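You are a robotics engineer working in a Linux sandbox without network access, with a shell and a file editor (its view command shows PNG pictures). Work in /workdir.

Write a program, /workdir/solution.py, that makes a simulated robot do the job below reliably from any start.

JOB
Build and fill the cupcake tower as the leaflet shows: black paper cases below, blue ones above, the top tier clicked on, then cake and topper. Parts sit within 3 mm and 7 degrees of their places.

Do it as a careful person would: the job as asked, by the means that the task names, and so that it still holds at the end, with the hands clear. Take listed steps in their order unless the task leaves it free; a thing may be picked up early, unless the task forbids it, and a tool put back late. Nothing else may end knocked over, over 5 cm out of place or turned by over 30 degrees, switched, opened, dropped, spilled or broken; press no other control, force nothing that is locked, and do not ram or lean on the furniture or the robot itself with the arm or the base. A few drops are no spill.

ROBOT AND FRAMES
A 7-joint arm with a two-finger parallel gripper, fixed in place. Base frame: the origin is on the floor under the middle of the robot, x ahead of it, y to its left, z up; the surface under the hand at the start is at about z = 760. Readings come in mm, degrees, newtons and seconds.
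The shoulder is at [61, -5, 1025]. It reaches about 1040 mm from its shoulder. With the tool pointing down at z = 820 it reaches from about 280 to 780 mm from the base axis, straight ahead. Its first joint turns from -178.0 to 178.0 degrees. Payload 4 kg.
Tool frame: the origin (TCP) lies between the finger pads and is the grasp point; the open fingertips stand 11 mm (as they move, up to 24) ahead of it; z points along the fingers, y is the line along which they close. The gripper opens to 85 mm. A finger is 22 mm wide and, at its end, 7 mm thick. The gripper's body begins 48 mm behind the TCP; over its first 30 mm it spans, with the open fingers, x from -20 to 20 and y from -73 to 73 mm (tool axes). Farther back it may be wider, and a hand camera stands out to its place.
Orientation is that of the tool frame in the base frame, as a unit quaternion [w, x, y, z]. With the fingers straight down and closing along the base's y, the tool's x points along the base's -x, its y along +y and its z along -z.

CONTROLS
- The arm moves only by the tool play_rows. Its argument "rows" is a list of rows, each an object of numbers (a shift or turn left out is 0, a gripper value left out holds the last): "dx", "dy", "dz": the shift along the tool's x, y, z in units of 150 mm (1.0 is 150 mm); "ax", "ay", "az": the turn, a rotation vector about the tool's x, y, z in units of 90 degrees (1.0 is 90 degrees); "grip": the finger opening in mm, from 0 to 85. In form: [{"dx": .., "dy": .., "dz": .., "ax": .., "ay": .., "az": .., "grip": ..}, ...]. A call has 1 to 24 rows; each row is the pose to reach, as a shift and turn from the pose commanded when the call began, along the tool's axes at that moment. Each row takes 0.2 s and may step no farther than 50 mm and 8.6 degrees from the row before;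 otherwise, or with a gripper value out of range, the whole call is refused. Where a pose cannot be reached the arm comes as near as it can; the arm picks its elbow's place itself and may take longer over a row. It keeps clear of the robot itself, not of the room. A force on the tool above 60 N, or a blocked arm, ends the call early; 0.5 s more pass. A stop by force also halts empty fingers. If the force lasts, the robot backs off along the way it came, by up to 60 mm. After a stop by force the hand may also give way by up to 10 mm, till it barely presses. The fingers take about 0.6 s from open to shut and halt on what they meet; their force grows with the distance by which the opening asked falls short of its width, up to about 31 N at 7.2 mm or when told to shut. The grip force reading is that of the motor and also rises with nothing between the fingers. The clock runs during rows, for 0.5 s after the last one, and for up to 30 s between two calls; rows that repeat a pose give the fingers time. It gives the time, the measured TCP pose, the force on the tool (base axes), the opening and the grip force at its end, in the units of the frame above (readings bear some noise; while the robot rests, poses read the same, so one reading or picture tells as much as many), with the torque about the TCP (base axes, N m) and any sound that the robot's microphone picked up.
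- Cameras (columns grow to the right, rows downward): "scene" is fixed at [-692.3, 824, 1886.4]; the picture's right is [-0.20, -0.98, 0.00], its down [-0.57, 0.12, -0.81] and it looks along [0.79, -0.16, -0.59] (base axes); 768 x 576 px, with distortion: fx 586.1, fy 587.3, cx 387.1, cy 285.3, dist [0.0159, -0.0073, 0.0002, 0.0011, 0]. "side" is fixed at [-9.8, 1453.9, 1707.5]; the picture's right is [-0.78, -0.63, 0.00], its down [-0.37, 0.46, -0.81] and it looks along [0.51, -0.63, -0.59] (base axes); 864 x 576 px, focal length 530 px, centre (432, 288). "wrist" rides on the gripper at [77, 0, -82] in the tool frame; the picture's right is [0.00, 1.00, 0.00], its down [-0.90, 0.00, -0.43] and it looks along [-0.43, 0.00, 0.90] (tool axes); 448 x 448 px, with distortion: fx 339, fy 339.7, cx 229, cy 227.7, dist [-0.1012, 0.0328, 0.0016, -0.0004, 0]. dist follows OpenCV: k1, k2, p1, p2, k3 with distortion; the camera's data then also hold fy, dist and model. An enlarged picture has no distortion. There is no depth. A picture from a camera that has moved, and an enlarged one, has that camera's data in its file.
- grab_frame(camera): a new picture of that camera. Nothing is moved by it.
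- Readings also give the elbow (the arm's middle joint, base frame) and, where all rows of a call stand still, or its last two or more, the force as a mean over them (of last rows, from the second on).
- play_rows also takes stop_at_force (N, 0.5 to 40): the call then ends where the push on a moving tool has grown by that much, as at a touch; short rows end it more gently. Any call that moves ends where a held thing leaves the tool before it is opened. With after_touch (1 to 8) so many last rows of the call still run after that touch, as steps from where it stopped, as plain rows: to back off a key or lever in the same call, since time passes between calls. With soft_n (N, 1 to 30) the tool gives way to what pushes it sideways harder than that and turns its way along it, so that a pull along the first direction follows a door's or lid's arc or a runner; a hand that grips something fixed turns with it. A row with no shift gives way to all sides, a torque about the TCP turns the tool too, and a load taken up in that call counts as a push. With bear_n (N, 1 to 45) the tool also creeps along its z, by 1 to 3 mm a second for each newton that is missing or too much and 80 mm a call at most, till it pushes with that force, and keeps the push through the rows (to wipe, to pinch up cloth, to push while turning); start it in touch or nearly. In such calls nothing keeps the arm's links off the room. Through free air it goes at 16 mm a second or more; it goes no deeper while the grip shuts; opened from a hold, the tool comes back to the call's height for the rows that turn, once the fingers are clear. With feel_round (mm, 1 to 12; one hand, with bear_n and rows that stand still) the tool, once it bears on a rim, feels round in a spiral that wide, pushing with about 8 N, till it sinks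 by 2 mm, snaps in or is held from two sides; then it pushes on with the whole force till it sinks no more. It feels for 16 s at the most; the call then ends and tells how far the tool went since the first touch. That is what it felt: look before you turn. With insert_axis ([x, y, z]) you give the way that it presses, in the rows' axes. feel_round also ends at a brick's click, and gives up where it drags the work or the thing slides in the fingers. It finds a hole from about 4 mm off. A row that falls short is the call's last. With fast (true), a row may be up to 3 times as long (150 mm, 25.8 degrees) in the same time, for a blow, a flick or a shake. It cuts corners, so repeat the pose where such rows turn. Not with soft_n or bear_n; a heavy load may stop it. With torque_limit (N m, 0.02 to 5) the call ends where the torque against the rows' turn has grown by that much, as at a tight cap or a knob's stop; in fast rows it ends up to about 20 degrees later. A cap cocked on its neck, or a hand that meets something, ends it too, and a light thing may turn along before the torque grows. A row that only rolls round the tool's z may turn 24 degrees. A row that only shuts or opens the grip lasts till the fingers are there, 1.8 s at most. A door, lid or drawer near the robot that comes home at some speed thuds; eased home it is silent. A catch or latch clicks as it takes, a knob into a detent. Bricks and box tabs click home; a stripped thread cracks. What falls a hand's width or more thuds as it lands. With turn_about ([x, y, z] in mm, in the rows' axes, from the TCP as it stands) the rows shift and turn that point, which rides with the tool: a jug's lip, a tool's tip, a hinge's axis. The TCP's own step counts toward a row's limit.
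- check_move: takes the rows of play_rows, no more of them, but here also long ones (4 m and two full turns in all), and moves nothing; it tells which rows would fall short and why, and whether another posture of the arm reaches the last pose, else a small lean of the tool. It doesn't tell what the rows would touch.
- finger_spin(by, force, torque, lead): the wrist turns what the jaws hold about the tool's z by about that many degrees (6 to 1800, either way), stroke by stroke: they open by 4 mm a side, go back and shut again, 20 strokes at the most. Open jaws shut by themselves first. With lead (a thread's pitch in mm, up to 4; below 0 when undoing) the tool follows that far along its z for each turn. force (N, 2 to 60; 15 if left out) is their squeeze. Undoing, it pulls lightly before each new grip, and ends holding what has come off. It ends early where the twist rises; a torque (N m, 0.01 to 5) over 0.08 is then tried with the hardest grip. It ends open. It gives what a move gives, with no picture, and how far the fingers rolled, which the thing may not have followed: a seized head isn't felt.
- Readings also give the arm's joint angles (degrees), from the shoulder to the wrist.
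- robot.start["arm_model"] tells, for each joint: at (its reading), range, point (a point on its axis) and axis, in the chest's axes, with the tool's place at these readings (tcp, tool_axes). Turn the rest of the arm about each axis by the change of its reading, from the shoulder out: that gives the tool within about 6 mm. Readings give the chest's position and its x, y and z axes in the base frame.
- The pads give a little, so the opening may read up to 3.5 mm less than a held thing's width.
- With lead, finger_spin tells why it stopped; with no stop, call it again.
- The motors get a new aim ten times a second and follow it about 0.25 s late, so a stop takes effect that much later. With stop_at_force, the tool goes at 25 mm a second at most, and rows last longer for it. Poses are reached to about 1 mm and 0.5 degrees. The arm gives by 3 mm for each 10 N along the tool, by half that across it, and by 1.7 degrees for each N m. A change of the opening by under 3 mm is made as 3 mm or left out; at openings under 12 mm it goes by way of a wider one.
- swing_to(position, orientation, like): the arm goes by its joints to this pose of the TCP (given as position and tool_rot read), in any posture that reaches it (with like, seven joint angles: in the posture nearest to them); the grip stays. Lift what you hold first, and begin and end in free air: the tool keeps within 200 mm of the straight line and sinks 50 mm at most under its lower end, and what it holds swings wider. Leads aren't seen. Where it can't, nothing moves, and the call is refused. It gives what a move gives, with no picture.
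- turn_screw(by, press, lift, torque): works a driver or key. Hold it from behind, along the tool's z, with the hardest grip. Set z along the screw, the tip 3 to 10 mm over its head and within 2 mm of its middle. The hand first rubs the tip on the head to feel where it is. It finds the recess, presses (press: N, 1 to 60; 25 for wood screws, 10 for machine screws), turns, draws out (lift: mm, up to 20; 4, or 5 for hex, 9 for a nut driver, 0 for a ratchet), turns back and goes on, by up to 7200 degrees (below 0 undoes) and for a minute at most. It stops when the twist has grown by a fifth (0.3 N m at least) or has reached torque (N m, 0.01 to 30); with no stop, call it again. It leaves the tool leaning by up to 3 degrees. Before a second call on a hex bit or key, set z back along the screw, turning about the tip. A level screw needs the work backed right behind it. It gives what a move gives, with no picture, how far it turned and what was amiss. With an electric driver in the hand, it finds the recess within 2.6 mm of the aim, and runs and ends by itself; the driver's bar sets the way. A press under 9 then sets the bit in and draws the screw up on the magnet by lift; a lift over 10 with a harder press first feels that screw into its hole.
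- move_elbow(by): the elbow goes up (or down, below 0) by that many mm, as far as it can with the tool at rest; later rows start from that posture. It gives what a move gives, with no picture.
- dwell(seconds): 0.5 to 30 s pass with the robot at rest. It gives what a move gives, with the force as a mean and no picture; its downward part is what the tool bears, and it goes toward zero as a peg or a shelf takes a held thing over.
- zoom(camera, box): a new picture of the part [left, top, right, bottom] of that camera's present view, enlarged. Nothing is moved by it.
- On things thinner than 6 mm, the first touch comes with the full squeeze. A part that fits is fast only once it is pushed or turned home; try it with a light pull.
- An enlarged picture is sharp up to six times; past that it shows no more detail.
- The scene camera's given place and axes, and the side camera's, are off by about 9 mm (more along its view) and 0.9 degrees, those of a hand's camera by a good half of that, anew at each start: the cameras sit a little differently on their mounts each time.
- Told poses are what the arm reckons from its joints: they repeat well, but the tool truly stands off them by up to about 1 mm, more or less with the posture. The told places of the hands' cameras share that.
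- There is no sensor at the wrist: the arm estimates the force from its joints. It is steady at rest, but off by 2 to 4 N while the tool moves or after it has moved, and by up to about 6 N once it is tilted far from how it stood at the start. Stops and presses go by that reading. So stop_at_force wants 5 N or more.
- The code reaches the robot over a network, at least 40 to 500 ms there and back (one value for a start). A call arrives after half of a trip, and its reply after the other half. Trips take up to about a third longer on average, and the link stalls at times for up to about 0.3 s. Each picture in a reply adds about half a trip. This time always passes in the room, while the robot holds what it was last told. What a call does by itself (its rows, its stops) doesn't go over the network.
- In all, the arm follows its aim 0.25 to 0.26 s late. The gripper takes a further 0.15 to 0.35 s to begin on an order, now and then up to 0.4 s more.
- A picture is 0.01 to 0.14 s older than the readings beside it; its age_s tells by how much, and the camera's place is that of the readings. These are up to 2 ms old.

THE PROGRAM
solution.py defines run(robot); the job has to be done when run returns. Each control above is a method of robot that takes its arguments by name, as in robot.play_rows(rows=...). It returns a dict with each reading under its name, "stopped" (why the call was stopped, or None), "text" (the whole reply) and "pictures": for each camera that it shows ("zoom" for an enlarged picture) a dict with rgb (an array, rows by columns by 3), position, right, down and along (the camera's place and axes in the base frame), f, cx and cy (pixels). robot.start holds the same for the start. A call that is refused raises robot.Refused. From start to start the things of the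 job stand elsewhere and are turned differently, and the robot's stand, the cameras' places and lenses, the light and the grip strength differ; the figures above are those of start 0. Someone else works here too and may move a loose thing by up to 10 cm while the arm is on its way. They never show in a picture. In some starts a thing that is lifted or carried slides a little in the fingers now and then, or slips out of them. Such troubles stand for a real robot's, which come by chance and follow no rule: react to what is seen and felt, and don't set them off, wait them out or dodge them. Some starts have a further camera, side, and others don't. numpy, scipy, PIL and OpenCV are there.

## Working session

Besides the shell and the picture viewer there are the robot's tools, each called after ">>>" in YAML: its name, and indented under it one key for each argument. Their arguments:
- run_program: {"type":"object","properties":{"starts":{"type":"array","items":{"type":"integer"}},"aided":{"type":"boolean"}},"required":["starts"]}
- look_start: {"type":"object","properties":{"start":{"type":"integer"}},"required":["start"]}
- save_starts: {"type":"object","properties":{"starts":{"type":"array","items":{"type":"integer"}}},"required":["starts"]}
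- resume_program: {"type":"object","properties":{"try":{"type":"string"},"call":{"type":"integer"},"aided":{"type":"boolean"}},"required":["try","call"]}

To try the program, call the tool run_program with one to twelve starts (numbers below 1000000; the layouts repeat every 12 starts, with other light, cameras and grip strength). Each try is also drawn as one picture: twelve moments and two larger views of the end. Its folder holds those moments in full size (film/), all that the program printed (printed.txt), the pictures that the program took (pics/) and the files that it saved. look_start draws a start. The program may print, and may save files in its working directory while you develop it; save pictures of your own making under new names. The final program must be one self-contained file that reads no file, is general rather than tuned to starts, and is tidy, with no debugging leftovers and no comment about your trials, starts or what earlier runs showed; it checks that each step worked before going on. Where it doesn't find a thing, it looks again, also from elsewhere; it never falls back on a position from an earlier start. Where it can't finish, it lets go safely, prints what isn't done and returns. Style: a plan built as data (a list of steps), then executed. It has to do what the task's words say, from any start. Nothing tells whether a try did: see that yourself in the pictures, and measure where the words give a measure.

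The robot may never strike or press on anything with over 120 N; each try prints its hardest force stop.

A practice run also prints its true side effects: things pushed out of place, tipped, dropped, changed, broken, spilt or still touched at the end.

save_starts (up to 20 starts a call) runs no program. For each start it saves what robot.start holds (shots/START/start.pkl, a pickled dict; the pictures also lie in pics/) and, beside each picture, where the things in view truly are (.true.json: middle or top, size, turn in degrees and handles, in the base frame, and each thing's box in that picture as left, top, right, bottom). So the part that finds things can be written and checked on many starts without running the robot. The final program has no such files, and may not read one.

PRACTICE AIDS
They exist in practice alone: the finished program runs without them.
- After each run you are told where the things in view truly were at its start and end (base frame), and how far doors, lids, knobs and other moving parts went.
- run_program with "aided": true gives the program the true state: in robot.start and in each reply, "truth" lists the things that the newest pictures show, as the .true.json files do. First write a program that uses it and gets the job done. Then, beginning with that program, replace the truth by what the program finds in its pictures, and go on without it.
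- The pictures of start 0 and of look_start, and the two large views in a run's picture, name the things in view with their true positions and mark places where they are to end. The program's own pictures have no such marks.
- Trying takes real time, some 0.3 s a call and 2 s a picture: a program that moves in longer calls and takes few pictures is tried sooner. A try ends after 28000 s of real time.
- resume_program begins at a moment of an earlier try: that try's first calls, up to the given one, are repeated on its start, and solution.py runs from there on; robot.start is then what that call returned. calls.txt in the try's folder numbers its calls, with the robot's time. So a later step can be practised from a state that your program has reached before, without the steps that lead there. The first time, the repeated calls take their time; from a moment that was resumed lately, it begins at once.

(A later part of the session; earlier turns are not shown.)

```bash
cd /workdir && cat src/i_build.py
```

```text
# ---------------------------------------------------------------- the plan

@dataclass
class Joint:
    depth: float        # how far the part sinks in
    turns: int          # in how many turns about its axis the part is right; 0: in any
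    lean: float         # how far the hand may lean from the part's axis
    keyed: bool = False
    click: bool = False
    wobble: float = 0.0     # how far the part can lean in it


WELL = Joint(WELL_DEPTH, 1, 35)
SQUARE = Joint(PEG_HEIGHT, 4, 20, keyed=True)
SNAP = Joint(9, 0, 20, click=True)
DOWEL = Joint(20, 0, 35)
HOLE = Joint(19, 2, 90, wobble=2)
TABLE = Joint(0, 0, 120)


@dataclass(eq=False)
class Step:
    """Puts a part of a kind on the part of an earlier step, at a seat in that part's frame."""
    kind: Kind
    on: "Step" = None
    seat: np.ndarray = None
    joint: Joint = None
    clicked: bool = False   # whether its joint has been heard to click
    thing: Thing = None     # the part, once it is seen to sit right


def make_plan():
    """The leaflet's steps, in its order. The bottom tier stays where it stands."""
    bottom = Step(BOTTOM)
    red = Step(RED_PILLAR, bottom, Z * 36, SQUARE)
    lower = [Step(CHOCOLATE, bottom, well + Z * (28 - WELL_DEPTH), WELL) for well in BOTTOM_WELLS]
    middle = Step(MIDDLE, red, Z * 62, SQUARE)
    blue = Step(BLUE_PILLAR, middle, Z * 24, SQUARE)
    upper = [Step(VANILLA, middle, well + Z * (10 - WELL_DEPTH), WELL) for well in MIDDLE_WELLS]
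    top = Step(TOP, blue, Z * 62, SNAP)
    cake = Step(CAKE, top, Z * 20, DOWEL)
    topper = Step(TOPPER, cake, Z * 25, HOLE)
    return [bottom, red, *lower, middle, blue, *upper, top, cake, topper]


# ---------------------------------------------------------------- handling

HOVER, LEAST_HOVER = 75.0, 45.0     # how far the hand keeps back before it takes a part, and after it lets go
PITCHES = (0, 10, 18, 26, 35, 45, 55, 65, 78, 90, 100, 110, 120)
BEST_MERIT = 22.0


def backed(T, distance):
    """The tool drawn back along its fingers."""
    return T @ pose(-Z * distance)


def grasps(thing, hold, most_lean):
    """The ways to take a thing by a hold: (how awkward, the tool's pose in the thing's frame)."""
    up = thing.pose[2, :3]
    pitches = sorted({sign * pitch for pitch in PITCHES if pitch <= most_lean for sign in (1, -1)})
    sides = hold.sides or bearing(up) * (tilt_of(thing.pose) > 4) + np.arange(0, 360, 15)
    for side, pitch, roll, shift in itertools.product(sides, pitches, hold.rolls, hold.shifts):
        for dip in {hold.dip, min(hold.dip, 6) if pitch else hold.dip}:
            tips = pose(Z * hold.height, Y * roll) @ spin(side) @ pose(turn=Y * pitch) @ DOWN @ pose([shift, 0, dip])
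            if up @ tips[:3, 2] < -.5:
                hides_stick = thing.kind is TOPPER and pitch > 0
                cost = .35 * abs(pitch) + .1 * abs(roll) + abs(shift) + 3 * (dip < hold.dip) + 6 * hides_stick
                yield cost, backed(tips, tip_reach(hold.width))


class Hand:
    """Takes parts, and puts them down."""

    def __init__(self, arm, eyes, room):
        self.arm, self.eyes, self.room = arm, eyes, room
        self.hold, self.origin, self.vacated = None, None, []

    def merit(self, poses, opening, ignore=(), hover=HOVER):
        """How well the open hand can come to each pose and go again; minus infinity where it can't."""
        poses, merit = np.asarray(poses), np.full(len(poses), -np.inf)
        ease = np.array([self.arm.ease(backed(poses, distance)) for distance in (0, hover, HOVER)])
        able = ease[:2].min(axis=0) > 0
        if able.any():
            balls = hand_balls(opening)
            gap = np.min([self.room.clearance(backed(poses[able], back), balls, ignore) for back in (0, 22, 45)], axis=0)
            score = .6 * np.minimum(gap / 9, 1) + .4 * np.minimum(ease.min(axis=0)[able] / 22, 1)
            merit[able] = np.where(gap > .8, BEST_MERIT * score, -np.inf)
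        return merit

    def turning(self, poses):
        """What it costs to turn the hand to each pose."""
        return .01 * np.abs(wrap(np.array([lean_and_yaw(T)[1] for T in poses]) - lean_and_yaw(self.arm.pose)[1]))

    def choose_grasp(self, thing, seats, joint):
        """The best way to take the thing that also lets it be put on one of the seats: (merit, hold, grasp)."""
        holds = [replace(hold, gape=hold.width + spare) for spare in (20, 9) for hold in thing.kind.holds]
        best = (-np.inf, None, None)
        for hold, handicap in zip(holds, itertools.count(0, 25)):
            ways = list(grasps(thing, hold, joint.lean)) if seats and best[0] < 2 * BEST_MERIT - handicap else []
            if not ways:
                continue
            poses = thing.pose @ np.array([grasp for _, grasp in ways])
            merits = self.merit(poses, hold.gape, [thing] * (thing.kind is TOPPER)) - self.turning(poses)
            merits -= [cost + handicap for cost, _ in ways]
            for i in np.argsort(-merits):
                if merits[i] + BEST_MERIT <= best[0] + 1:
                    break
                total = merits[i] + self.merit(np.array(seats) @ ways[i][1], hold.width + 12, [thing], LEAST_HOVER + 8).max()
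                if total > best[0]:
                    best = (total, hold, ways[i][1])
        return best

    def stands_flat(self, thing):
        """Whether the thing stands upright on the cloth or a board; if so, its pose is set to that."""
        height = thing.pose[2, 3] - self.room.level
        support = 0 if height < BOARD / 2 else BOARD
        flat = tilt_of(thing.pose) < 6 and abs(height - support) < 3.5 and thing.kind is not TOPPER
        if flat:
            thing.pose = raised(aligned(thing.pose, Z), support - height)
        return flat

    def approach(self, thing, seats, joint):
        """Brings the open hand over the thing and measures it from there; gives the pose in which to take it."""
        arm, eyes, name = self.arm, self.eyes, thing.kind.name
        checked = not self.stands_flat(thing) and eyes.inspect(thing)
        for _ in range(4):
            _, self.hold, grasp = self.choose_grasp(thing, seats, joint)
            if grasp is None:
                raise Trouble(f"the {name} can't be reached")
            hover = backed(thing.pose @ grasp, HOVER)
            arm.grip(min(arm.opening, self.hold.gape))
            arm.travel(hover)
            arm.grip(self.hold.gape)
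            TAG[0] = 'hover'
            views = [eyes.view(thing)]
            slack = (4, 4, .7, 1, 1, 5) if self.stands_flat(thing) else (2, 2, 1, 1.5, 1.5, 2)
            if eyes.measure(thing, views, slack) or checked:
                goal = thing.pose @ grasp
                in_line = norm(backed(goal, HOVER)[:3, 3] - hover[:3, 3]) < 9
                if in_line and self.merit([goal], arm.opening, [thing])[0] > -np.inf:
                    return goal
            else:
                checked = eyes.inspect(thing, views)
                if not checked:
                    break
        raise Trouble(f"the {name} is no longer where it was")

    def take(self, thing, seats, joint):
        """Closes the fingers on the thing, in a way that suits one of the seats."""
        arm = self.arm
        goal = self.approach(thing, seats, joint)
        arm.slide(backed(goal, 55))
        if not arm.feel(goal, 7):
            arm.slide(backed(goal, HOVER))
            raise Trouble(f"the fingers met something on their way to the {thing.kind.name}")
        self.close(thing.kind)
        held = inv(arm.pose) @ thing.pose
        arm.load, self.origin = Thing(thing.kind, pose(-Y * apply(held, Z * self.hold.height)[1]) @ held), thing.pose
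        self.room.things.remove(thing)

    def pick(self, thing, seats, joint):
        """Takes the thing and lifts it."""
        arm = self.arm
        self.take(thing, seats, joint)
        if self.stands_flat(thing):
            self.vacated.append(thing.pose[:3, 3])
        in_stand = thing.kind is TOPPER and tilt_of(thing.pose) < 12
        lifted = pose(28 * (thing.pose[:3, 2] if in_stand else Z)) @ arm.command
        for _ in range(3):
            stopped = not self.holds() or arm.slide(lifted, step=7)
            if stopped or not self.holds() or arm.reply["grip_force"] < .3:
                self.look_at_load()
            if not stopped:
                return
        raise Trouble(f"the {thing.kind.name} didn't come up with the fingers")

    def close(self, kind):
        """Shuts the fingers. On a soft part they can lose their hold before they settle, so the hand stays till they have."""
        for _ in range(6):
            if not self.arm.play([self.arm.command] * (20 if kind.soft else 4), self.hold.squeeze):
                break

    def holds(self):
        """Whether the fingers' readings allow for the part being there; a soft one is held too lightly to be felt."""
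        felt = self.arm.reply["grip_force"] > 1 or self.arm.load.kind.soft
        return felt and abs(self.arm.opening - self.hold.width) < 7.5

    def sees_load(self):
        """Measures how the held part sits in the fingers; gives the view, if it is there."""
        TAG[0] = 'load'
        return self.holds() and self.eyes.measure_load(self.hold)

    def look_at_load(self):
        arm, kind = self.arm, self.arm.load.kind
        views = self.sees_load()
        if not views:
            raise Trouble(f"the {kind.name} has slipped")
        if kind is RED_PILLAR:
            yaws = np.arange(0, 90, 1.5)
            scores = peg_scores(views, arm.pose @ arm.load.pose @ pose(Z * 62.2), yaws)
            P('peg yaw', wrap(yaws[gaussian_filter1d(scores, 2, mode="wrap").argmax()], 90))
            arm.load.pose = arm.load.pose @ spin(wrap(yaws[gaussian_filter1d(scores, 2, mode="wrap").argmax()], 90))

    def lift_clear(self):
        """Draws the held part straight up out of whatever it sits in."""
        arm = self.arm
        higher = [raised(arm.command, height) for height in range(0, 40, 6)]
        clear = self.room.clearance(higher, np.pad(arm.load.hull(), ((0, 0), (0, 1)))) > 4
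        if not clear[0]:
            arm.play(higher[1:1 + clear.argmax() if clear.any() else None])

    def carry(self, seats, joint):
        """Carries the held part over the best of the seats; gives that seat's number."""
        arm = self.arm
        for _ in range(3):
            self.lift_clear()
            goals = np.array(seats) @ inv(arm.load.pose)
            merit = self.merit(goals, self.hold.width + 12, hover=LEAST_HOVER) - self.turning(goals)
            merit -= .01 * norm(goals[:, :3, 3] - arm.pose[:3, 3])
            try:
                for i in np.argsort(-merit)[:8]:
                    if merit[i] > -np.inf and arm.route(raised(goals[i], joint.depth + 25)) is not None:
                        arm.travel(raised(goals[i], joint.depth + 25))
                        return i
                break
            except Slip:
                self.look_at_load()
        raise Trouble(f"the {arm.load.kind.name} can't be brought to its place")

    def hover(self, seats, joint):
        """Carries the held part over a seat, and again if it turns out to sit askew; gives that seat's number."""
        for _ in range(3):
            number, before = self.carry(seats, joint), self.arm.load.pose
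            self.look_at_load()
            if norm(turn_of(inv(before) @ self.arm.load.pose)) < 6:
                break
        return number

    def short_of(self, seat):
        """How far the held part is above the seat."""
        return (self.arm.pose @ self.arm.load.pose)[2, 3] - seat[2, 3]

    def lower(self, seat, joint):
        goal = seat @ inv(self.arm.load.pose)
        if self.short_of(seat) > joint.depth + 5:
            self.arm.feel(raised(goal, joint.depth + 4), 8)
        self.arm.feel(raised(goal, -1), 6)
        P('short', self.short_of(seat))

    def press(self, poses, force):
        self.arm.play(poses, bear_n=force, insert_axis=(self.arm.command[:3, :3].T @ -Z).tolist())

    def turned_on(self, seat, angle):
        """The tool's pose, at its present height, with the held part turned so far from the seat."""
        goal = seat @ spin(angle) @ inv(self.arm.load.pose)
        return raised(goal, self.arm.command[2, 3] - goal[2, 3])

    def work_in(self, seat, joint):
        """Turns the held part on a square peg until that is in, and rocks it if it then binds; gives the turn."""
        way = max((1, -1), key=lambda way: self.arm.ease([self.turned_on(seat, way * a) for a in (35, 70, 105)]).min())
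        for angle in way * np.arange(0, 105, 8):
            if angle:
                self.press([self.turned_on(seat, angle - way * back) for back in (6, 4, 2, 0, 0)], 5)
                P('twist', angle, self.short_of(seat))
                if self.short_of(seat) < joint.depth - 2:
                    self.lower(seat @ spin(angle), joint)
            if 3 < self.short_of(seat) < joint.depth - 2.5:
                self.press([self.turned_on(seat, angle - way * back) for back in (1, 3, 1, 0, -1) * 2], 12)
                P('rock', angle, self.short_of(seat))
            if self.short_of(seat) < joint.depth / 2:
                break
        return angle

    def click_home(self):
        """Presses the held part down; tells whether it was heard to click."""
        for force in (30, 42):
            self.press([self.arm.command] * 10, force)
            if "snap" in self.arm.reply["text"] or "click" in self.arm.reply["text"]:
                return True
        return False

    def release(self, seat):
        """Lets go of the held part and draws back; gives it as a thing in the room."""
        arm = self.arm
        thing = Thing(arm.load.kind, seat)
        arm.grip(max(self.hold.width, arm.opening) + 12)
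        arm.load = None
        self.room.things.append(thing)
        arm.slide(backed(arm.command, HOVER if arm.ease([backed(arm.command, HOVER)]) > -1.5 else LEAST_HOVER))
        return thing

    def lean_back(self, thing, joint):
        """Tips a part that leans across its hole over to the wall at which its foot stands; gives it anew."""
        self.take(thing, [aligned(thing.pose, Z)], joint)
        righted = aligned(thing.pose, Z - np.radians(joint.wobble) * heading(bearing(thing.pose[:3, 2])))
        self.arm.slide(righted @ inv(thing.pose) @ self.arm.command, step=2)
        return self.release(righted)

    def parking(self, thing, boards=True):
        """Places near by where the thing could be left for a moment: on the bare cloth, or where parts stood on a board."""
        room, size = self.room, thing.kind.size
        inland = apply(room.table, STRIP[room.cloth < -size] + Z * BOARD)
        spots = np.vstack([apply(room.table, STRIP[room.cloth > size + 6])] +
                          [inland[norm(inland - place) < 25] for place in self.vacated if boards])
        free = np.min([other.distance(spots + Z * 15) for other in room.things if other is not thing], axis=0)
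        worth = np.minimum(free - size, 45) - .1 * np.abs(norm(spots - self.arm.shoulder) - 580)
        worth -= .05 * norm(spots - thing.middle)
        spots, chosen = spots[free > size + 10][np.argsort(-worth[free > size + 10])], []
        while len(spots) and len(chosen) < 4:
            chosen.append(pose(spots[0]))
            spots = spots[norm(spots - spots[0]) > 70]
        return chosen

    def make_ready(self, thing, seats, joint):
        """Sets down a thing that can't go straight to its seat: upright, or else lying a handier way round."""
        spots = self.parking(thing)
        upright = [spot @ spin(yaw) for spot in spots for yaw in range(0, 360, 15) if thing.kind is not TOPPER]
        rests = upright
        if self.choose_grasp(thing, upright, TABLE)[2] is None:
            self.room.things.remove(thing)
            lying = [Thing(thing.kind, spot @ way @ spin(bearing(way[2]) - bearing(thing.pose[2])))
                     for spot in spots[:2] for rest in thing.kind.rests if 45 < rest[0] < 100
                     for way in stances(thing.kind, rest)[::2]]
            merits = [self.choose_grasp(other, upright[:24] or seats, TABLE if upright else joint)[0] for other in lying]
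            rests = [other.pose for other, merit in zip(lying, merits) if merit > max(merits) - 8]
            self.room.things.append(thing)
        self.pick(thing, rests, TABLE)
        rest = rests[self.hover(rests, TABLE)]
        self.lower(rest, TABLE)
        self.release(rest)

    def let_go(self):
        """Empties the hand: a part that is still held is put back where it was taken from."""
        arm = self.arm
        if arm.load is None:
            return
        if self.sees_load() or self.holds() and not arm.load.kind.soft:
            try:
                self.carry([self.origin], TABLE)
                self.lower(self.origin, TABLE)
            except Trouble:
                arm.feel(raised(arm.command, -self.short_of(pose(Z * self.room.level))), 6)
        self.room.things.remove(self.release(self.origin))


# ---------------------------------------------------------------- building

ATTEMPTS = 8
CLOSE_FIT, FAIR_FIT = (2.9, 5.0), (3.8, 6.5)        # mm and degrees, as seen; a part is first put again if it is just fair


class Builder:
    """Carries out the steps of a plan."""

    def __init__(self, robot, plan):
        self.robot, self.plan, self.room = robot, plan, Room()
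        self.arm = Arm(robot, self.room)
        self.eyes = Eyes(robot, self.arm, self.room)
        self.hand = Hand(self.arm, self.eyes, self.room)
        self.sought = False     # whether the tower has been sought anew in the present step

    def survey(self):
        TAG[0] = 'survey'
        self.eyes.survey([step.kind for step in self.plan if step.thing is None])

    def take_stock(self):
        """Finds the bottom tier, and then the other parts."""
        self.room.things = []
        TAG[0] = 'cal'
        self.plan[0].thing = self.eyes.find_table()
        self.room.things = [self.plan[0].thing]
        self.survey()

    def seats(self, step):
        """The poses in which the step's part is right. The bottom tier sets the turn of all parts."""
        seat = placed(self.plan[0].thing.pose, apply(aligned(step.on.thing.pose, Z), step.seat))
        count = step.joint.turns or 24
        return [aligned(seat, Z) @ spin(360 * k / count) for k in range(count)]

    def aims(self, step):
        """The seats. A part that can wobble is set against the near side of its hole, where it stays more upright."""
        seats = self.seats(step)
        pivot = pose(apply(seats[0], -Z * step.joint.depth))
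        lean = pose(turn=step.joint.wobble * unit(np.cross(Z, self.arm.shoulder - pivot[:3, 3])))
        return [pivot @ lean @ inv(pivot) @ seat for seat in seats]

    def gauge(self):
        """The highest part of the tower that shows well where the tower stands."""
        return [step.thing for step in self.plan if step.thing and step.kind in (BOTTOM, MIDDLE, TOP, CAKE)][-1]

    def measure_tower(self, views, slack=2.0):
        gauge = self.gauge()
        before = gauge.pose[:3, 3]
        reaches = [reach for reach in (16, 8, 4, 2, 1, 1) if reach <= 2 * slack]
        seen = self.eyes.measure(gauge, views, (slack, slack, .5, .3, .3, slack), reaches)
        for thing in self.room.things:
            if thing.seated and thing is not gauge:
                thing.pose = pose(gauge.pose[:3, 3] - before) @ thing.pose
        return seen

    def seek_tower(self):
        """Looks from farther off for a tower that has been shifted or turned."""
        bottom, tower = self.plan[0].thing, [thing for thing in self.room.things if thing.seated]
        views = self.eyes.views_from([(bottom.middle, turn, 35, 460) for turn in (70, -70)])

        def attempt(start):
            parts = [Thing(thing.kind, start @ inv(bottom.pose) @ thing.pose) for thing in tower if thing is not bottom]
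            T, met = refine(views, BOTTOM, start, parts, (8, 8, .5, .3, .3, 8), (13, 8, 4, 2, 1))
            P('seek', sh(T), met)
            return np.nan_to_num(met), T

        places = [T[:3, 3] for T in [bottom.pose, *guesses(views, BOTTOM, around(bottom.pose[:3, 3], 130, 6), 1)]]
        starts = [placed(bottom.pose, place) @ spin(yaw) for place in places for yaw in (0, 20, -20)]
        met, T = max(map(attempt, starts), key=lambda found: found[0])
        if met > .45:
            move = T @ inv(bottom.pose)
            for thing in tower:
                thing.pose = move @ thing.pose

    def candidates(self, step):
        """The loose parts for a step. One at its seat comes first; then one by the tower, which others would hem in."""
        seat, tower = self.seats(step)[0][:3, 3], self.plan[0].thing.middle
        things = [thing for thing in self.room.things if thing.kind is step.kind and not thing.seated]
        return ([thing for thing in things if norm(thing.pose[:3, 3] - seat) < 30] or
                [thing for thing in things if norm((thing.middle - tower)[:2]) < 150] or things)

    def fetch(self, step):
        """Takes up a part for the step, setting it down on the way if the hand needs another grip."""
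        seats = self.aims(step)
        for _ in range(4):
            things = self.candidates(step)
            if not things:
                raise Trouble(f"no {step.kind.name} is to be seen")
            merits = [self.hand.choose_grasp(thing, seats, step.joint)[0] for thing in things]
            P('merits', np.round(merits, 1))
            if max(merits) > -np.inf:
                return self.hand.pick(things[np.argmax(merits)], seats, step.joint)
            self.hand.make_ready(min(things, key=lambda thing: tilt_of(thing.pose)), seats, step.joint)
        raise Trouble(f"the {step.kind.name} can't be taken so that it would go on")

    def even_out(self, seat, angle):
        """Turns the tier under the held pillar till it is square with the bottom one; a twist drags it along."""
        turn = 0.0
        for _ in range(5):
            TAG[0] = 'even'
            seen = self.measure_tower([self.eyes.view()], 4)
            askew = wrap(bearing(self.gauge().pose[:3, 0]) - bearing(self.plan[0].thing.pose[:3, 0]), 90)
            P('dragged', askew)
            if not seen or abs(askew) < 1.2:
                break
            turn = -askew - .7 * np.sign(askew)
            self.arm.play([self.hand.turned_on(seat, angle + turn * part) for part in (.3, .6, 1, 1)])
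            angle += turn
        if turn:
            self.arm.slide(self.hand.turned_on(seat, angle - 2 * np.sign(turn)))

    def sight(self, step, number):
        """Measures the tower from where the hand hovers; gives the step's seat of that number."""
        TAG[0] = 'base'
        if self.measure_tower([self.eyes.view()]) is False and not self.sought:
            self.sought = True
            raise Trouble("the tower isn't where it was")
        return self.aims(step)[number]

    def insert(self, step):
        """Puts the held part into its joint; gives the seat."""
        hand, joint = self.hand, step.joint
        for _ in range(4):
            seat = self.sight(step, hand.hover(self.aims(step), joint))
            hand.lower(seat, joint)
            angle = hand.work_in(seat, joint) if joint.keyed else 0
            if joint.keyed and step.on.kind is MIDDLE and hand.short_of(seat) < 4:
                self.even_out(seat, angle)
            if joint.click and not step.clicked and hand.short_of(seat) < joint.depth - 1.5:
                step.clicked = hand.click_home()
            if hand.hold.squeeze and joint.depth > WELL_DEPTH:
                hand.look_at_load()
            if step.clicked or not joint.click and hand.short_of(seat) < 4:
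                return seat
        raise Trouble(f"the {step.kind.name} doesn't go in")

    def thread(self, step):
        """Puts the topper's stick into its hole. The white stick doesn't show over the cake, so it is measured on the way."""
        hand, joint = self.hand, step.joint
        over_cloth = [spot @ spin(yaw) @ placed(hand.origin, Z * 16)
                      for spot in hand.parking(Thing(step.kind, hand.origin), boards=False) for yaw in range(0, 360, 15)]
        follow = hand.sees_load if hand.hold.rolls[1:] else self.eyes.measure_slide
        for _ in range(4):
            hand.carry(over_cloth or [hand.origin], TABLE)
            hand.look_at_load()
            seat = self.sight(step, hand.carry(self.aims(step), joint))
            if follow():
                hand.lower(raised(seat, joint.depth - 5), TABLE)
                if hand.short_of(seat) < joint.depth - 3 and follow():
                    hand.lower(seat, TABLE)
                    return seat
        raise Trouble(f"the {step.kind.name} doesn't go in")

    def put(self, step):
        """Puts a part in the step's place; gives it, as it is then seen to sit."""
        if step.kind is TOPPER and any(thing.kind is TOPPER and tilt_of(thing.pose) > 45 for thing in self.room.things):
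            step = replace(step, joint=replace(step.joint, turns=0))        # a second grip will turn it right
        self.fetch(step)
        thing = self.confirm(self.hand.release((self.thread if step.kind is TOPPER else self.insert)(step)))
        for _ in range(2):
            if step.joint.wobble and step.joint.turns and tilt_of(thing.pose) > step.joint.wobble + 1.7:
                P('lean back', tilt_of(thing.pose))
                thing = self.confirm(self.hand.lean_back(thing, step.joint))
        return thing

    def confirm(self, thing):
        """Measures a part that has just been let go."""
        TAG[0] = 'after'
        if not self.eyes.inspect(thing, [self.eyes.view(thing)]):
            self.room.things.remove(thing)
            raise Trouble(f"the {thing.kind.name} didn't stay in its place")
        return thing

    def recover(self, step):
        """Empties the hand and looks at everything again; gives the step's part if that is on the tower."""
        self.hand.let_go()
        TAG[0] = 'recover'
        views = self.eyes.views_from([(self.gauge().middle, turn, 35, 380) for turn in (60, -60)])
        if not self.measure_tower(views, 8):
            if self.plan[1].thing is None:
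                return self.take_stock()
            self.seek_tower()
        thing = Thing(step.kind, self.seats(step)[0])
        self.room.things = [other for other in self.room.things if other.seated or other.distance(thing.pose[:3, 3]) > 10]
        if self.eyes.inspect(thing):
            self.room.things.append(thing)
            return thing
        return self.survey()

    def judge(self, step, thing, most_shift, most_turn):
        """Counts the step as done if the thing sits well enough."""
        seat = min(self.seats(step), key=lambda seat: norm(turn_of(inv(seat) @ thing.pose)))
        turn = norm(turn_of(inv(seat) @ thing.pose)) if thing.kind.shows_turn else tilt_of(thing.pose)
        shift = apply(thing.pose, Z * 20) - apply(seat, Z * 20)
        P('judge', shift.round(1), 'turn %.1f' % turn)
        if step.joint is WELL:                      # a case may ride on the well's rim with one side
            shift[2] += WELL_RADIUS * np.sin(np.radians(tilt_of(thing.pose)))
        fits = max(norm(shift[:2]), shift[2], -shift[2] / 2) < most_shift and turn < most_turn
        if fits and step.clicked == step.joint.click:
            thing.pose = placed(aligned(thing.pose, Z), seat[:3, 3])
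            thing.seated, step.thing = True, thing
        else:
            print(f"The {thing.kind.name} doesn't sit right yet.")

    def carry_out(self, step):
        """Works on a step until its part is seen to sit right; gives why that failed, or None."""
        trouble, misfits, self.sought = None, 0, False
        for _ in range(ATTEMPTS):
            try:
                if step.on is None:
                    return self.take_stock()
                thing = self.recover(step) if trouble else None
                self.judge(step, thing or self.put(step), *(CLOSE_FIT if misfits < 2 else FAIR_FIT))
                if step.thing:
                    return None
                trouble, misfits = None, misfits + 1
            except (Trouble, self.robot.Refused) as error:
                P('TROUBLE', error)
                trouble = str(error)
                print(f"Looking again, as {trouble}.")
        return trouble or f"the {step.kind.name} doesn't sit right"


def run(robot):
    plan = make_plan()
    builder = Builder(robot, plan)
    for number, step in enumerate(plan):
        failure = builder.carry_out(step)
        if failure:
            print(f"Stopped, as {failure}. Not done: " + ", ".join(later.kind.name for later in plan[number:]))
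            with suppress(Trouble, robot.Refused):
                builder.hand.let_go()
            return
    print("The tower is built, and each part was seen to sit right.")
```

```bash
cd /workdir && cat src/g_arm.py src/h_eyes.py
```

```text
# ---------------------------------------------------------------- the hand, and room for it

DOWN = pose(turn=Y * 180)
LENS = np.array([[0, -.903, -.43, 77], [1, 0, 0, 0], [0, -.43, .903, -82], [0, 0, 0, 1]])
WIDE = 85.0


def tip_reach(opening):
    """How far the fingertips stand ahead of the TCP."""
    return np.sqrt(57.15 ** 2 - (opening / 2 - 5.6) ** 2) - 33.0


def finger_corners(opening):
    """Corner points of the two fingers in the tool frame."""
    tip = tip_reach(opening)
    return [np.array([(x * half, side * (opening / 2 + y), tip + z) for x in (-1, 1)
                      for half, y, z in ((12, -1, 1), (12, 8.5, 1), (13, 17, -38), (13, -1, -42))]) for side in (-1, 1)]


def hand_balls(opening):
    """Balls (x, y, z, radius) that fill the fingers, the gripper, its camera and the wrist."""
    tip, half = tip_reach(opening), opening / 2
    finger = [(x, half + 4, tip - back, 4.3) for x in (-7.5, 0, 7.5) for back in (3.5, 11)]
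    finger += [(x, half + 6, tip - back, 6.5) for x in (-5.5, 5.5) for back in (20, 31)]
    finger += [(0, half + 12, tip - 48, 16), (0, half + 13, tip - 68, 19), (0, half + 8, -80, 20), (0, 18, -72, 22),
               (62, 28, -140, 26)]
    body = [(0, 0, -108, 42), (86, 0, -98, 23), (60, 0, -118, 18), (-44, 0, -108, 29)]
    body += [(0, 0, -z, 48) for z in (150, 195, 240, 280, 315)]
    return np.array(body + [(x, side * y, z, r) for x, y, z, r in finger for side in (-1, 1)])


BOARD = 9.0                                         # thickness of the boards
LEAFLET_WIDTH, LEAFLET_HEIGHT, LEAFLET_LEAN = 420.0, 297.0, 28.0
BACKDROP = [(300, -40, 100), (0, 120, 260), (0, 300, 700)]      # decorations: from this far aside and back, this high
CRUISE = 90.0                                       # no loose part stands this high
MARGIN = 14.0                                       # the room that the hand leaves on its way
ROWS = 22                                           # poses in one call
GRID = 5.0
STRIP = np.stack(np.meshgrid(np.arange(-680, 680, GRID), np.arange(-380, 0, GRID), 0, indexing="ij"), -1)[:, :, 0]


@dataclass
class Room:
    """What is known to stand about. The table's frame lies at the leaflet's foot: x to the right, y away."""
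    level: float = 760.0
    table: np.ndarray = None
    cloth: np.ndarray = None        # over the strip before the leaflet: how far bare cloth reaches all round; below 0 off it
    things: list = field(default_factory=list)

    def clearance(self, poses, balls, ignore=()):
        """The least distance between the balls and anything else, for each pose of the tool."""
        poses = np.asarray(poses)
        p = np.einsum("nij,bj->nbi", poses[:, :3, :3], balls[:, :3]) + poses[:, None, :3, 3]
        gap = p[..., 2] - self.level
        if self.table is not None:
            x, y, z = np.moveaxis(apply(inv(self.table), p), -1, 0)
            lean = np.radians(LEAFLET_LEAN)
            gap = np.minimum(gap, outside(z * np.sin(lean) - y * np.cos(lean), np.abs(x) - LEAFLET_WIDTH / 2,
                                          z - LEAFLET_HEIGHT * np.cos(lean)))
            for aside, back, height in BACKDROP:
                gap = np.minimum(gap, outside(aside - np.abs(x), back - y, z - height))
            if self.cloth is not None:
                cells = (np.stack([x, y]) - STRIP[0, 0, :2, None, None]) / GRID
                gap = np.minimum(gap, outside(map_coordinates(self.cloth, cells, order=1), z - BOARD))
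        for thing in self.things:
            if thing not in ignore:
                gap = np.minimum(gap, thing.distance(p))
        return (gap - balls[:, 3]).min(axis=1)


def lean_and_yaw(T):
    """Splits a tool orientation into a yaw of the upright tool, and a lean about a level axis."""
    upright = aligned(T, -Z)
    return turn_of(T @ inv(upright)), bearing(-upright[:3, 0])


def tool(at, yaw, lean=(0, 0, 0)):
    """The tool pointing down with its camera looking toward the yaw, then leant."""
    return placed(pose(turn=lean) @ spin(yaw) @ DOWN, at)


def between(A, B, whole_turns=0, step=20.0):
    """Poses from A (left out) to B; turning and shifting go together."""
    (lean_a, yaw_a), (lean_b, yaw_b) = lean_and_yaw(A), lean_and_yaw(B)
    turn, shift = wrap(yaw_b - yaw_a) + 360 * whole_turns, B[:3, 3] - A[:3, 3]
    count = int(np.ceil(max(norm(shift) / step, (1.2 * abs(turn) + norm(lean_b - lean_a)) / 7.5, 1e-6)))
    return [tool(A[:3, 3] + shift * s, yaw_a + turn * s, lean_a + (lean_b - lean_a) * s)
            for s in np.arange(1, count + 1) / count]


class Trouble(Exception):
    """A step has gone wrong; the scene has to be looked at again."""


class Slip(Trouble):
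    """The held part has lost touch with the fingers, if only for a moment."""


class Arm:
    """Moves the tool, and knows what it can reach."""

    def __init__(self, robot, room):
        self.robot, self.room, self.load = robot, room, None
        model = robot.start["arm_model"]
        joints = np.array(model["point"])
        self.shoulder = np.array(robot.start["chest position"]) + [*joints[0, :2], joints[1, 2]]
        self.upper, self.fore = norm(joints[3] - joints[1]), norm(joints[5] - joints[3])
        self.hand = norm(np.array(model["tcp"]) - joints[5])
        self.read(robot.start)

    def read(self, reply, command=None):
        """Takes in a reply. Each move lands a little beside the commanded pose, so that one is tracked as well."""
        w, x, y, z = reply["tool_rot"]
        self.reply, self.opening = reply, min(reply["opening"], WIDE)
        self.pose = self.command = pose(reply["position"], Rotation.from_quat([x, y, z, w]).as_rotvec(degrees=True))
        if command is not None:
            miss = inv(command) @ self.pose
            if norm(miss[:3, 3]) < 1.7 and norm(turn_of(miss)) < .8:
                self.command = command @ pose(.3 * miss[:3, 3], .3 * turn_of(miss))

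    def posture(self, poses):
        """With the elbow up: the wrist's distance from the shoulder, and the last three joints' angles."""
        poses = np.asarray(poses)
        wrist = poses[:, :3, 3] - self.hand * poses[:, :3, 2] - self.shoulder
        span = norm(wrist)
        corner = np.arccos(np.clip((self.fore ** 2 + span ** 2 - self.upper ** 2) / (2 * self.fore * span), -1, 1))
        slope = np.arccos(wrist[:, 2] / span) + corner
        forearm = Rotation.from_euler("ZY", np.c_[np.arctan2(wrist[:, 1], wrist[:, 0]), slope])
        R = forearm.inv().as_matrix() @ poses[:, :3, :3]
        return (span, -np.degrees(np.arctan2(R[:, 1, 2], R[:, 0, 2])), np.degrees(np.arccos(np.clip(R[:, 2, 2], -1, 1))),
                -np.degrees(np.arctan2(-R[:, 2, 1], R[:, 2, 0])))

    def ease(self, poses, angles=None):
        """How far each pose is from the arm's limits (mm or degrees); below 0 it is out of reach."""
        span, twist, bend, roll = angles or self.posture(poses)
        return np.min([self.upper + self.fore - 3 - span, (span - 275) / 3, 150 - np.abs(twist), bend - 18, 114 - bend,
                       162 - np.abs(roll)], axis=0)

    def can_follow(self, poses):
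        """Whether the poses lead no farther beyond the arm's limits than it is now, and leave the wrist unwound."""
        span, twist, bend, roll = self.posture([self.pose, *poses])
        roll = np.unwrap(roll, period=360)
        roll -= 360 * np.round((roll[0] - self.reply["joint angles"][6]) / 360)
        ease = self.ease(None, (span, np.unwrap(twist, period=360), bend, roll))
        return ease.min() >= min(ease[0] - 3, -1.5) and abs(roll[-1]) <= 180

    def carried(self):
        """The held part, if any, where it is now."""
        return [Thing(self.load.kind, self.pose @ self.load.pose)] if self.load else []

    def balls(self, opening=None):
        balls = hand_balls(self.opening if opening is None else opening)
        return balls if self.load is None else np.vstack([balls, np.pad(self.load.hull(), ((0, 0), (0, 1)))])

    def within_reach(self, T, most_bend=110.0):
        """T, drawn in toward the shoulder as far as the arm's length and the wrist's bend demand."""
        inward = unit((self.shoulder - apply(T, -Z * self.hand)) * [1, 1, 0])
        poses = [placed(T, T[:3, 3] + inward * distance) for distance in range(0, 500, 5)]
        span, _, bend, _ = self.posture(poses)
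        return poses[np.argmax((span < self.upper + self.fore - 10) & (bend < most_bend))]

    def route(self, goal, room_at_ends=MARGIN):
        """The lowest clear way to the goal that passes over all loose things, as legs of poses; None if there is none."""
        start, balls = self.command, self.balls()
        near_start, near_goal = np.minimum(self.room.clearance([start, goal], balls) - 1, room_at_ends)
        safe = [T[2, 3] + max(self.room.level + CRUISE - np.min(apply(T, balls[:, :3])[:, 2] - balls[:, 3]), 0)
                for T in (start, goal)]
        direct = norm(start[:2, 3] - goal[:2, 3]) < 30 or safe == [start[2, 3], goal[2, 3]]
        ways = [([start, goal], [max(min(near_start, near_goal), 1)])] * int(direct)
        for height in max(safe) + np.arange(0, 330, 25):
            over = [self.within_reach(raised(T, height - T[2, 3])) for T in (start, goal)]
            for upright in ([], [self.within_reach(aligned(T, -Z)) for T in over]):
                ways.append(([start, over[0], *upright, over[1], goal],
                             [near_start, *[MARGIN] * (1 + len(upright)), near_goal]))
        for (stops, margins), turns in itertools.product(ways, (0, 1, -1)):
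            legs = [[A, *between(A, B, turns * (i == len(margins) // 2), 20 if self.load else 32)]
                    for i, (A, B) in enumerate(zip(stops, stops[1:]))]
            if self.can_follow(sum(legs, [])) and all(self.room.clearance(leg, balls).min() >= margin
                                                      for leg, margin in zip(legs, margins)):
                return [leg[1:] for leg in legs if len(leg) > 2 or np.abs(leg[0] - leg[1]).max() > .01]
        return self.route(goal, 3) if room_at_ends > 3 else None

    def rows(self, poses, grip=None):
        return [dict(zip(("dx", "dy", "dz", "ax", "ay", "az"), np.r_[step[:3, 3] / 150, turn_of(step) / 90].tolist()),
                     **({} if grip is None else {"grip": float(grip)})) for step in inv(self.command) @ np.array(poses)]

    def play(self, poses, grip=None, **options):
        """Plays the poses; gives why that was stopped, or None."""
        for part in (poses[i:i + ROWS] for i in range(0, len(poses), ROWS)):
            reply = self.robot.play_rows(rows=self.rows(part, grip), **options)
            free = not reply["stopped"] and "bear_n" not in options
            self.read(reply, part[-1] if free else None)
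            if reply["stopped"] or free and norm(self.pose[:3, 3] - part[-1][:3, 3]) > 12:
                return reply["stopped"] or "it fell short"
        return None

    def slide(self, goal, step=12.0, **options):
        """A straight move."""
        return self.play(between(self.command, goal, step=step), **options)

    def feel(self, goal, force):
        """A straight move that ends at a touch. The force reading wavers, so it takes two stops in one place."""
        for _ in range(4):
            start = self.pose
            if not self.slide(goal, stop_at_force=force) or norm(self.pose[:3, 3] - goal[:3, 3]) < 2.5:
                return True
            if norm(self.pose[:3, 3] - start[:3, 3]) < 1.5:
                break
        return False

    def unmirror(self):
        """Swings the arm into its plain posture if its shoulder or wrist stands the other way round."""
        joints, toward = self.reply["joint angles"], bearing(self.pose[:3, 3] - self.shoulder)
        if (abs(wrap(joints[0] - toward)) > 95 or joints[5] < 0) and self.room.clearance([self.pose], self.balls())[0] > 80:
            roll = np.copysign(90, joints[6])
            goal = self.within_reach(tool(self.pose[:3, 3], toward - roll))
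            x, y, z, w = Rotation.from_matrix(goal[:3, :3]).as_quat().tolist()
            self.read(self.robot.swing_to(position=goal[:3, 3].tolist(), orientation=[w, x, y, z],
                                          like=[float(toward), 20, 0, 80, 0, 80, float(roll)]))

    def meets_mast(self, poses):
        """Whether the arm, where it is beside the mast on the robot's stand, would come too near that."""
        beside = self.reply["joint angles"][0] > 80 or bearing(self.pose[:3, 3] - self.shoulder) > 80
        return beside and "body" in self.robot.check_move(rows=self.rows(poses[:ROWS]))["text"]

    def sidestep(self):
        """Takes the arm forward, away from the mast; tells whether it could."""
        for shift in ([70, 0, -60], [50, 50, -40], [90, 0, 0], [60, 60, 0], [0, 60, -60]):
            way = between(self.command, pose(shift) @ self.command)
            free = self.can_follow(way) and self.room.clearance(way, self.balls()).min() > 2 * MARGIN
            if free and not self.meets_mast(way) and not self.play(way):
                P('sidestep', shift)
                return True
        return False

    def travel(self, goal, sidesteps=3):
        self.unmirror()
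        legs = self.route(goal)
        if legs is None:
            raise Trouble("there is no clear way for the arm")
        for leg in legs:
            if abs(self.reply["joint angles"][2]) > 35 and len(leg) > 5:
                self.read(self.robot.move_elbow(by=200))
            if sidesteps and self.meets_mast(leg) and self.sidestep():
                return self.travel(goal, sidesteps - 1)
            stopped = self.play(leg)
            if stopped and "body" in stopped and sidesteps and self.sidestep():
                return self.travel(goal, sidesteps - 1)
            if stopped:
                raise (Slip if "left the tool" in stopped else Trouble)("the arm was stopped on its way: " + stopped)

    def grip(self, opening):
        if self.load or abs(opening - self.opening) > 2:
            self.play([self.command] * 4, min(opening, WIDE))


# ---------------------------------------------------------------- looking

class Eyes:
    """Takes pictures, and keeps the room's things where the pictures show them."""

    def __init__(self, robot, arm, room):
        self.robot, self.arm, self.room = robot, arm, room
        self.mount, self.white = np.eye(4), None
        self.wrist = robot.start["pictures"]["wrist"]
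        self.outlooks = itertools.cycle([(50, 33), (105, 20), (25, 36), (75, 38), (125, 25)])

    def picture(self, camera, box):
        return self.robot.zoom(camera=camera, box=[int(edge) for edge in box])["pictures"]["zoom"]

    def view(self, thing=None, margin=12.0):
        """What the hand's camera sees, enlarged round the thing."""
        size = np.array(self.wrist["rgb"].shape[1::-1])
        box, blur = (0, 0, *size), 4.0
        if thing is not None:
            p = apply(inv(self.arm.pose @ LENS @ self.mount), thing.middle)
            half = int(np.clip(self.wrist["f"] * (thing.kind.size + margin) / p[2], 40, size.min() / 2))
            centre = np.clip([self.wrist["cx"], self.wrist["cy"]] + self.wrist["f"] * p[:2] / p[2], half, size - half)
            box, blur = (*(centre - half), *(centre + half)), 2.3 * size[0] / (thing.kind.size + margin)
        fingers = [apply(self.arm.pose, corners) for corners in finger_corners(self.arm.opening)]
        return View(self.picture("wrist", box), self.mount, fingers, self.white, blur)

    def aim(self, target, turn, slant, distance):
        """Brings the camera to look at the target, so far off the vertical, and turned from looking away from the robot."""
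        yaw = bearing(target - self.arm.shoulder) + turn
        upright = tool((0, 0, 0), yaw, heading(yaw - 90) * (slant - angle_between(LENS[:3, 2], Z)))
        camera = upright @ LENS
        for farther in (0, 60, -60, 120, -120):
            goal = self.arm.within_reach(placed(upright, target - (distance + farther) * camera[:3, 2] - camera[:3, 3]), 180)
            if self.room.clearance([goal], self.arm.balls(WIDE))[0] > 20 and self.arm.route(goal) is not None:
                self.arm.travel(goal)
                self.arm.grip(WIDE)
                return True
        return False

    def views_from(self, stations, thing=None):
        return [self.view(thing) for station in stations if self.aim(*station)]

    def places_to_try(self):
        """Where the fixed cameras show something like the bottom tier; then all round."""
        level = Z * self.room.level
        places = around(level + self.arm.shoulder * [1, 1, 0], 900, 10)
        places = places[(norm(places - level) > 250) & (places[:, 0] > -200)]
        for camera, picture in self.robot.start["pictures"].items():
            if camera != "wrist":
                views = [View(self.picture(camera, (0, 0, *picture["rgb"].shape[1::-1])))]
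                yield from (T[:3, 3] for T in guesses(views, BOTTOM, places, 2))
        yield from (level + 600 * heading(angle) for angle in (45, 15, -15, -45, 75, -75))

    def find_table(self):
        """Finds the bottom tier and the leaflet; the tier also tells how the camera sits on the hand."""
        for place in self.places_to_try():
            for _ in range(2):
                first = self.views_from([(place + Z * 28, -70, 25, 420)])
                for T in guesses(first, BOTTOM, around(place, 220, 8), 1):
                    self.white, place = first[0].white, T[:3, 3]
                    if refine(first, BOTTOM, T, [], (15, 15, 15, 1, 1, 8), (14, 8, 4, 2))[1] > .4:
                        tier = self.calibrate(T)
                        if tier is not None:
                            return tier
        raise Trouble("the bottom tier is not to be seen")

    def calibrate(self, T):
        target = T[:3, 3] + Z * 28
        stations = [(-90, 40, 340), (-90, 25, 210), (-140, 5, 330), (180, 0, 330),
                    (160, 25, 210), (140, 15, 330), (90, 35, 340), (60, 25, 210)]
        views = self.views_from([(target, *station) for station in stations])
        T, met, mount = fit(views, BOTTOM, T, T, [15, 15, 10, 0, 0, 8], (18, 10, 5, 2.5, 1.2), mount=self.mount)
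        table, clear = leaflet_foot(views, T[:3, 3])
        if len(views) < 4 or met < .6 or clear < .4:
            return None
        self.mount, self.room.level, self.room.table = mount, T[2, 3], table
        T = T @ spin(60 * peg_scores(views, T @ pose(Z * 36), (0, 60, 120)).argmax())
        return Thing(BOTTOM, T @ spin(180 * (T[:3, 1] @ table[:3, 1] < 0)), seated=True)

    def grounds(self, views, seated):
        """Where loose parts may be, on the table and on the tiers, with the views in which the tower doesn't mislead."""
        places = np.vstack([apply(self.room.table, STRIP.reshape(-1, 3) + Z * z) for z in (0, BOARD)])
        grounds = [([view.without(seated) for view in views], places)]
        for tier in (thing for thing in seated if thing.kind in (BOTTOM, MIDDLE)):
            radius, _, top = tier.kind.solids[0]
            higher = [thing for thing in seated if thing.pose[2, 3] > tier.pose[2, 3]]
            places = around(apply(tier.pose, Z * (top - 2)), radius, GRID)
            grounds.append(([view.without(higher, tier) for view in views], places))
        return grounds

    def survey(self, kinds):
        """Looks over the table for loose parts of these kinds, from more sides while some are missing or doubtful."""
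        room, views = self.room, []
        loose, seated = ([thing for thing in room.things if thing.seated == state] for state in (False, True))
        targets = [apply(room.table, [x, -170, 20]) for x in (-440, -160, 160, 440)]
        for turn, slant in itertools.islice(self.outlooks, 2):
            views += self.views_from([(target, turn, slant, 400) for target in targets] +
                                     [(target, -turn, slant, 400) for target in targets[::-1]])
            loose, doubtful = find(self.grounds(views, seated), Counter(kinds), seated, loose)
            P('survey', len(kinds), len(loose), len(doubtful))
            if len(loose) == len(kinds):
                break
        room.things = seated + loose + doubtful
        self.map_cloth([view.without(room.things) for view in views])

    def map_cloth(self, views):
        points = apply(self.room.table, STRIP + Z * BOARD / 2)
        unseen = ~np.any([view.shows(view.project(points)) for view in views], axis=0)
        nearest = tuple(distance_transform_edt(unseen, return_distances=False, return_indices=True))
        bare = np.pad(share(views, points, CLOTH)[nearest] > .5, 1)
        inside = np.where(bare, distance_transform_edt(bare) - .5, .5 - distance_transform_edt(~bare))
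        self.room.cloth = GRID * inside[1:-1, 1:-1]

    def measure(self, thing, views, slack, reaches=(6, 3, 1.5, 1)):
        """Fits a thing anew; tells whether it was there (None if it is hidden). Of a seated one only the edges count."""
        others = [other for other in self.room.things + self.arm.carried() if other is not thing]
        T, met = refine(views, thing.kind, thing.pose, others, slack, reaches)
        seen = met > .45 if thing.seated else met > .55 and likeness(views, thing.kind, T) > .45
        DEBUG('measure', thing.kind.name, T, thing.pose, met, likeness(views, thing.kind, T))
        if seen:
            thing.move_to(T)
        return None if np.isnan(met) else bool(seen)

    def inspect(self, thing, views=()):
        """Measures a thing from two sides, taking the views that are lacking; tells whether it was there."""
        others = [other for other in self.room.things if other is not thing]

        def worth(turn):
            toward = heading(bearing(thing.middle - self.arm.shoulder) + turn)
            sight = thing.middle + np.arange(30, 200, 10)[:, None] * unit(Z - toward)
            across = [abs(np.cross(toward, heading(bearing(thing.middle - view.eye)))[2]) for view in views]
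            return min([20] + [other.distance(sight).min() for other in others]) + 12 * sum(across)

        views, turns = list(views), [-45, 45, -70, 70, -95, 95, -125, 125]
        while turns and len(views) < 2:
            turn = max(turns, key=worth)
            turns.remove(turn)
            views += self.views_from([(thing.middle, turn, 45 if abs(turn) < 100 else 30, 240 + thing.kind.size)], thing)
        near, far = ((3, 3, 3, 4, 4, 4), (5, 2.5, 1.2, 1)), ((6, 6, 8, 8, 8, 10), (13, 8, 4, 2, 1))
        if thing.kind.twins_of(thing.pose):
            ways = [refine(views, thing.kind, T, others, *near)[0] for T in [thing.pose, *thing.kind.twins_of(thing.pose)]]
            P('twins', [round(float(sharpness(views, thing.kind, T)), 4) for T in ways])
            thing.pose = max(ways, key=lambda T: sharpness(views, thing.kind, T))
        return self.measure(thing, views, *near) or self.measure(thing, views, *far)

    def slide_of(self, views, held):
        """How far the held part has slid down, going by its colours; and how well they then fit."""
        slides = np.arange(-4, 16, .5)
        scores = rate(views, held.kind, held.pose, -slides[:, None] * Z, False, 121)
        P('slide', slides[scores.argmax()], scores.max().round(2))
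        return slides[scores.argmax()], scores.max()

    def measure_slide(self):
        """Follows the held part if it has slid down in the fingers; tells whether it is there."""
        held = self.arm.carried()[0]
        slide, score = self.slide_of([self.view(held, 18)], held)
        if score > .5 and abs(slide) > 1:
            self.arm.load.pose = inv(self.arm.pose) @ raised(held.pose, -slide)
        return score > .5

    def measure_load(self, hold):
        """Sees how the held part, maybe squashed, slid or swung, sits in the fingers; gives the view if it is there."""
        arm = self.arm
        held = arm.carried()[0]
        views = [self.view(held, 18)]
        pads = placed(arm.pose, apply(held.pose, Z * hold.height))
        squash = min((arm.opening + 1) / hold.width, 1) if held.kind.soft else 1
        squashing = arm.pose @ np.diag([1, squash, 1, 1]) @ inv(arm.pose)
        others = [other for other in self.room.things if norm(other.middle - held.middle) < 220]
        rolling = np.array([0, 0, 0, 8, 0, 8]) * (len(hold.rolls) > 1)
        near = (rolling + [.8, .4, 2.5, .7, 2.5, 1.5], (4, 2, 1, 1))
        rolled = ([1, .5, 2.5, 3, 4, 2], (5, 3, 2, 1, 1))
        far = (rolling + [4, .5, 8, 5 if held.kind.soft else 1, 10, 4], (13, 8, 4, 2, 1))

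        def attempt(start, slack, reaches):
            T, met, _ = fit(views, held.kind, squashing @ start, pads, slack, reaches, others)
            DEBUG('load', held.kind.name, inv(arm.pose) @ mended(inv(squashing) @ T), arm.load.pose, met, 0)
            return met, mended(inv(squashing) @ T)

        def mishaps():
            """Where else it may be, how good a fit makes it needless to try there, and how much better it has to fit."""
            if held.kind in (CHOCOLATE, VANILLA):
                yield held.pose, rolled, .9, .04
            if met < .8:
                yield raised(held.pose, -self.slide_of(views, held)[0]), near, .8, .12
            yield held.pose, far, .8, .12
            for swing in (20, -20, 40, -40, 60, -60):
                yield nudged(held.pose, pads, [0, 0, 0, 0, swing, 0]), far, .6, .12

        met, T = attempt(held.pose, *near)
        for start, scope, enough, gain in mishaps():
            if met < enough:
                better, moved = attempt(start, *scope)
                if better > max(met + gain, .55) and (not held.kind.soft or likeness(views, held.kind, squashing @ moved) > .4):
                    met, T = better, moved
        if met < .45:
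            return None
        held.move_to(T)
        arm.load.pose = inv(arm.pose) @ held.pose
        return views
```

```bash
cd /workdir && d=runs/065_start350 && cat $d/printed.txt && grep -n "TROUBLE\|=== step" $d/log.txt | sed -n 12,22p | cut -c1-140; head -c 1200 $d/log.txt
```

```text
DONE
361:=== step 11 cupcake in a blue case call 264
401:=== step 12 cupcake in a blue case call 286
430:=== step 13 cupcake in a blue case call 306
514:TROUBLE the fingers met something on their way to the cupcake in a blue case
518:TROUBLE the arm was stopped on its way: it fell short
522:TROUBLE the arm was stopped on its way: it fell short
593:=== step 14 top tier call 441
623:=== step 15 cake call 463
655:=== step 16 topper call 484
=== step 0 bottom tier call 0
  #1 pic 0 cal [0, 0, 768, 576]
  #2 play 8   3.6 [377.5, 461.5, 1086.0] j [47, 38, -22, 48, 13, 96, 93] F [-0.8, -1.2, -1.4] o 85.3 0.1  
  #3 pic 1 cal [0, 0, 448, 448]
  #4 play 6   6.9 [408.1, 508.4, 989.0] j [59, 50, -11, 41, 22, 94, 68] F [-2.3, -0.7, -2.2] o 85.3 0.2  
  #5 pic 2 cal [0, 0, 448, 448]
  #6 play 5   9.5 [484.8, 429.5, 895.6] j [37, 49, -18, 62, 13, 71, 81] F [-2.6, 0.2, -0.9] o 85.3 0.1  
  #7 pic 3 cal [0, 0, 448, 448]
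  #8 play 11   13.2 [492.4, 404.9, 1012.7] j [27, 31, -14, 75, -8, 60, 49] F [-1.5, 0.1, -3.1] o 85.3 0.1  
  #9 pic 4 cal [0, 0, 448, 448]
  #10 play 9   16.7 [469.2, 396.6, 1010.9] j [45, 21, 1, 94, -1, 40, 1] F [-2.8, 2.8, -1.6] o 85.3 0.1  
  #11 pic 5 cal [0, 0, 448, 448]
  #12 play 7   19.7 [504.7, 425.6, 895.2] j [47, 48, 6, 60, -5, 72, -17] F [-2.7, -0.5, -0.1] o 85.3 0.1  
  #13 pic 6 cal [0, 0, 448, 448]
  #14 play 5   22.2 [518.7, 421.8, 1011.8] j [52, 39, 14, 57, -3, 76, -38] F [-0.7, 1.5, -2.6] o 85.3 0.0  
  #15 pic 7 cal [0, 0, 448, 448]
  #16 play 11   26.2 [567.6, 344.1, 998.7] j [35, 48, 17, 44, -21, 93, -70] F [-1.2, 1.3, -0.8] o 85.3 0.0  
  #17 pic 8 cal [0, 0, 448, 448]
  #18 play 7   29.3 [49
```

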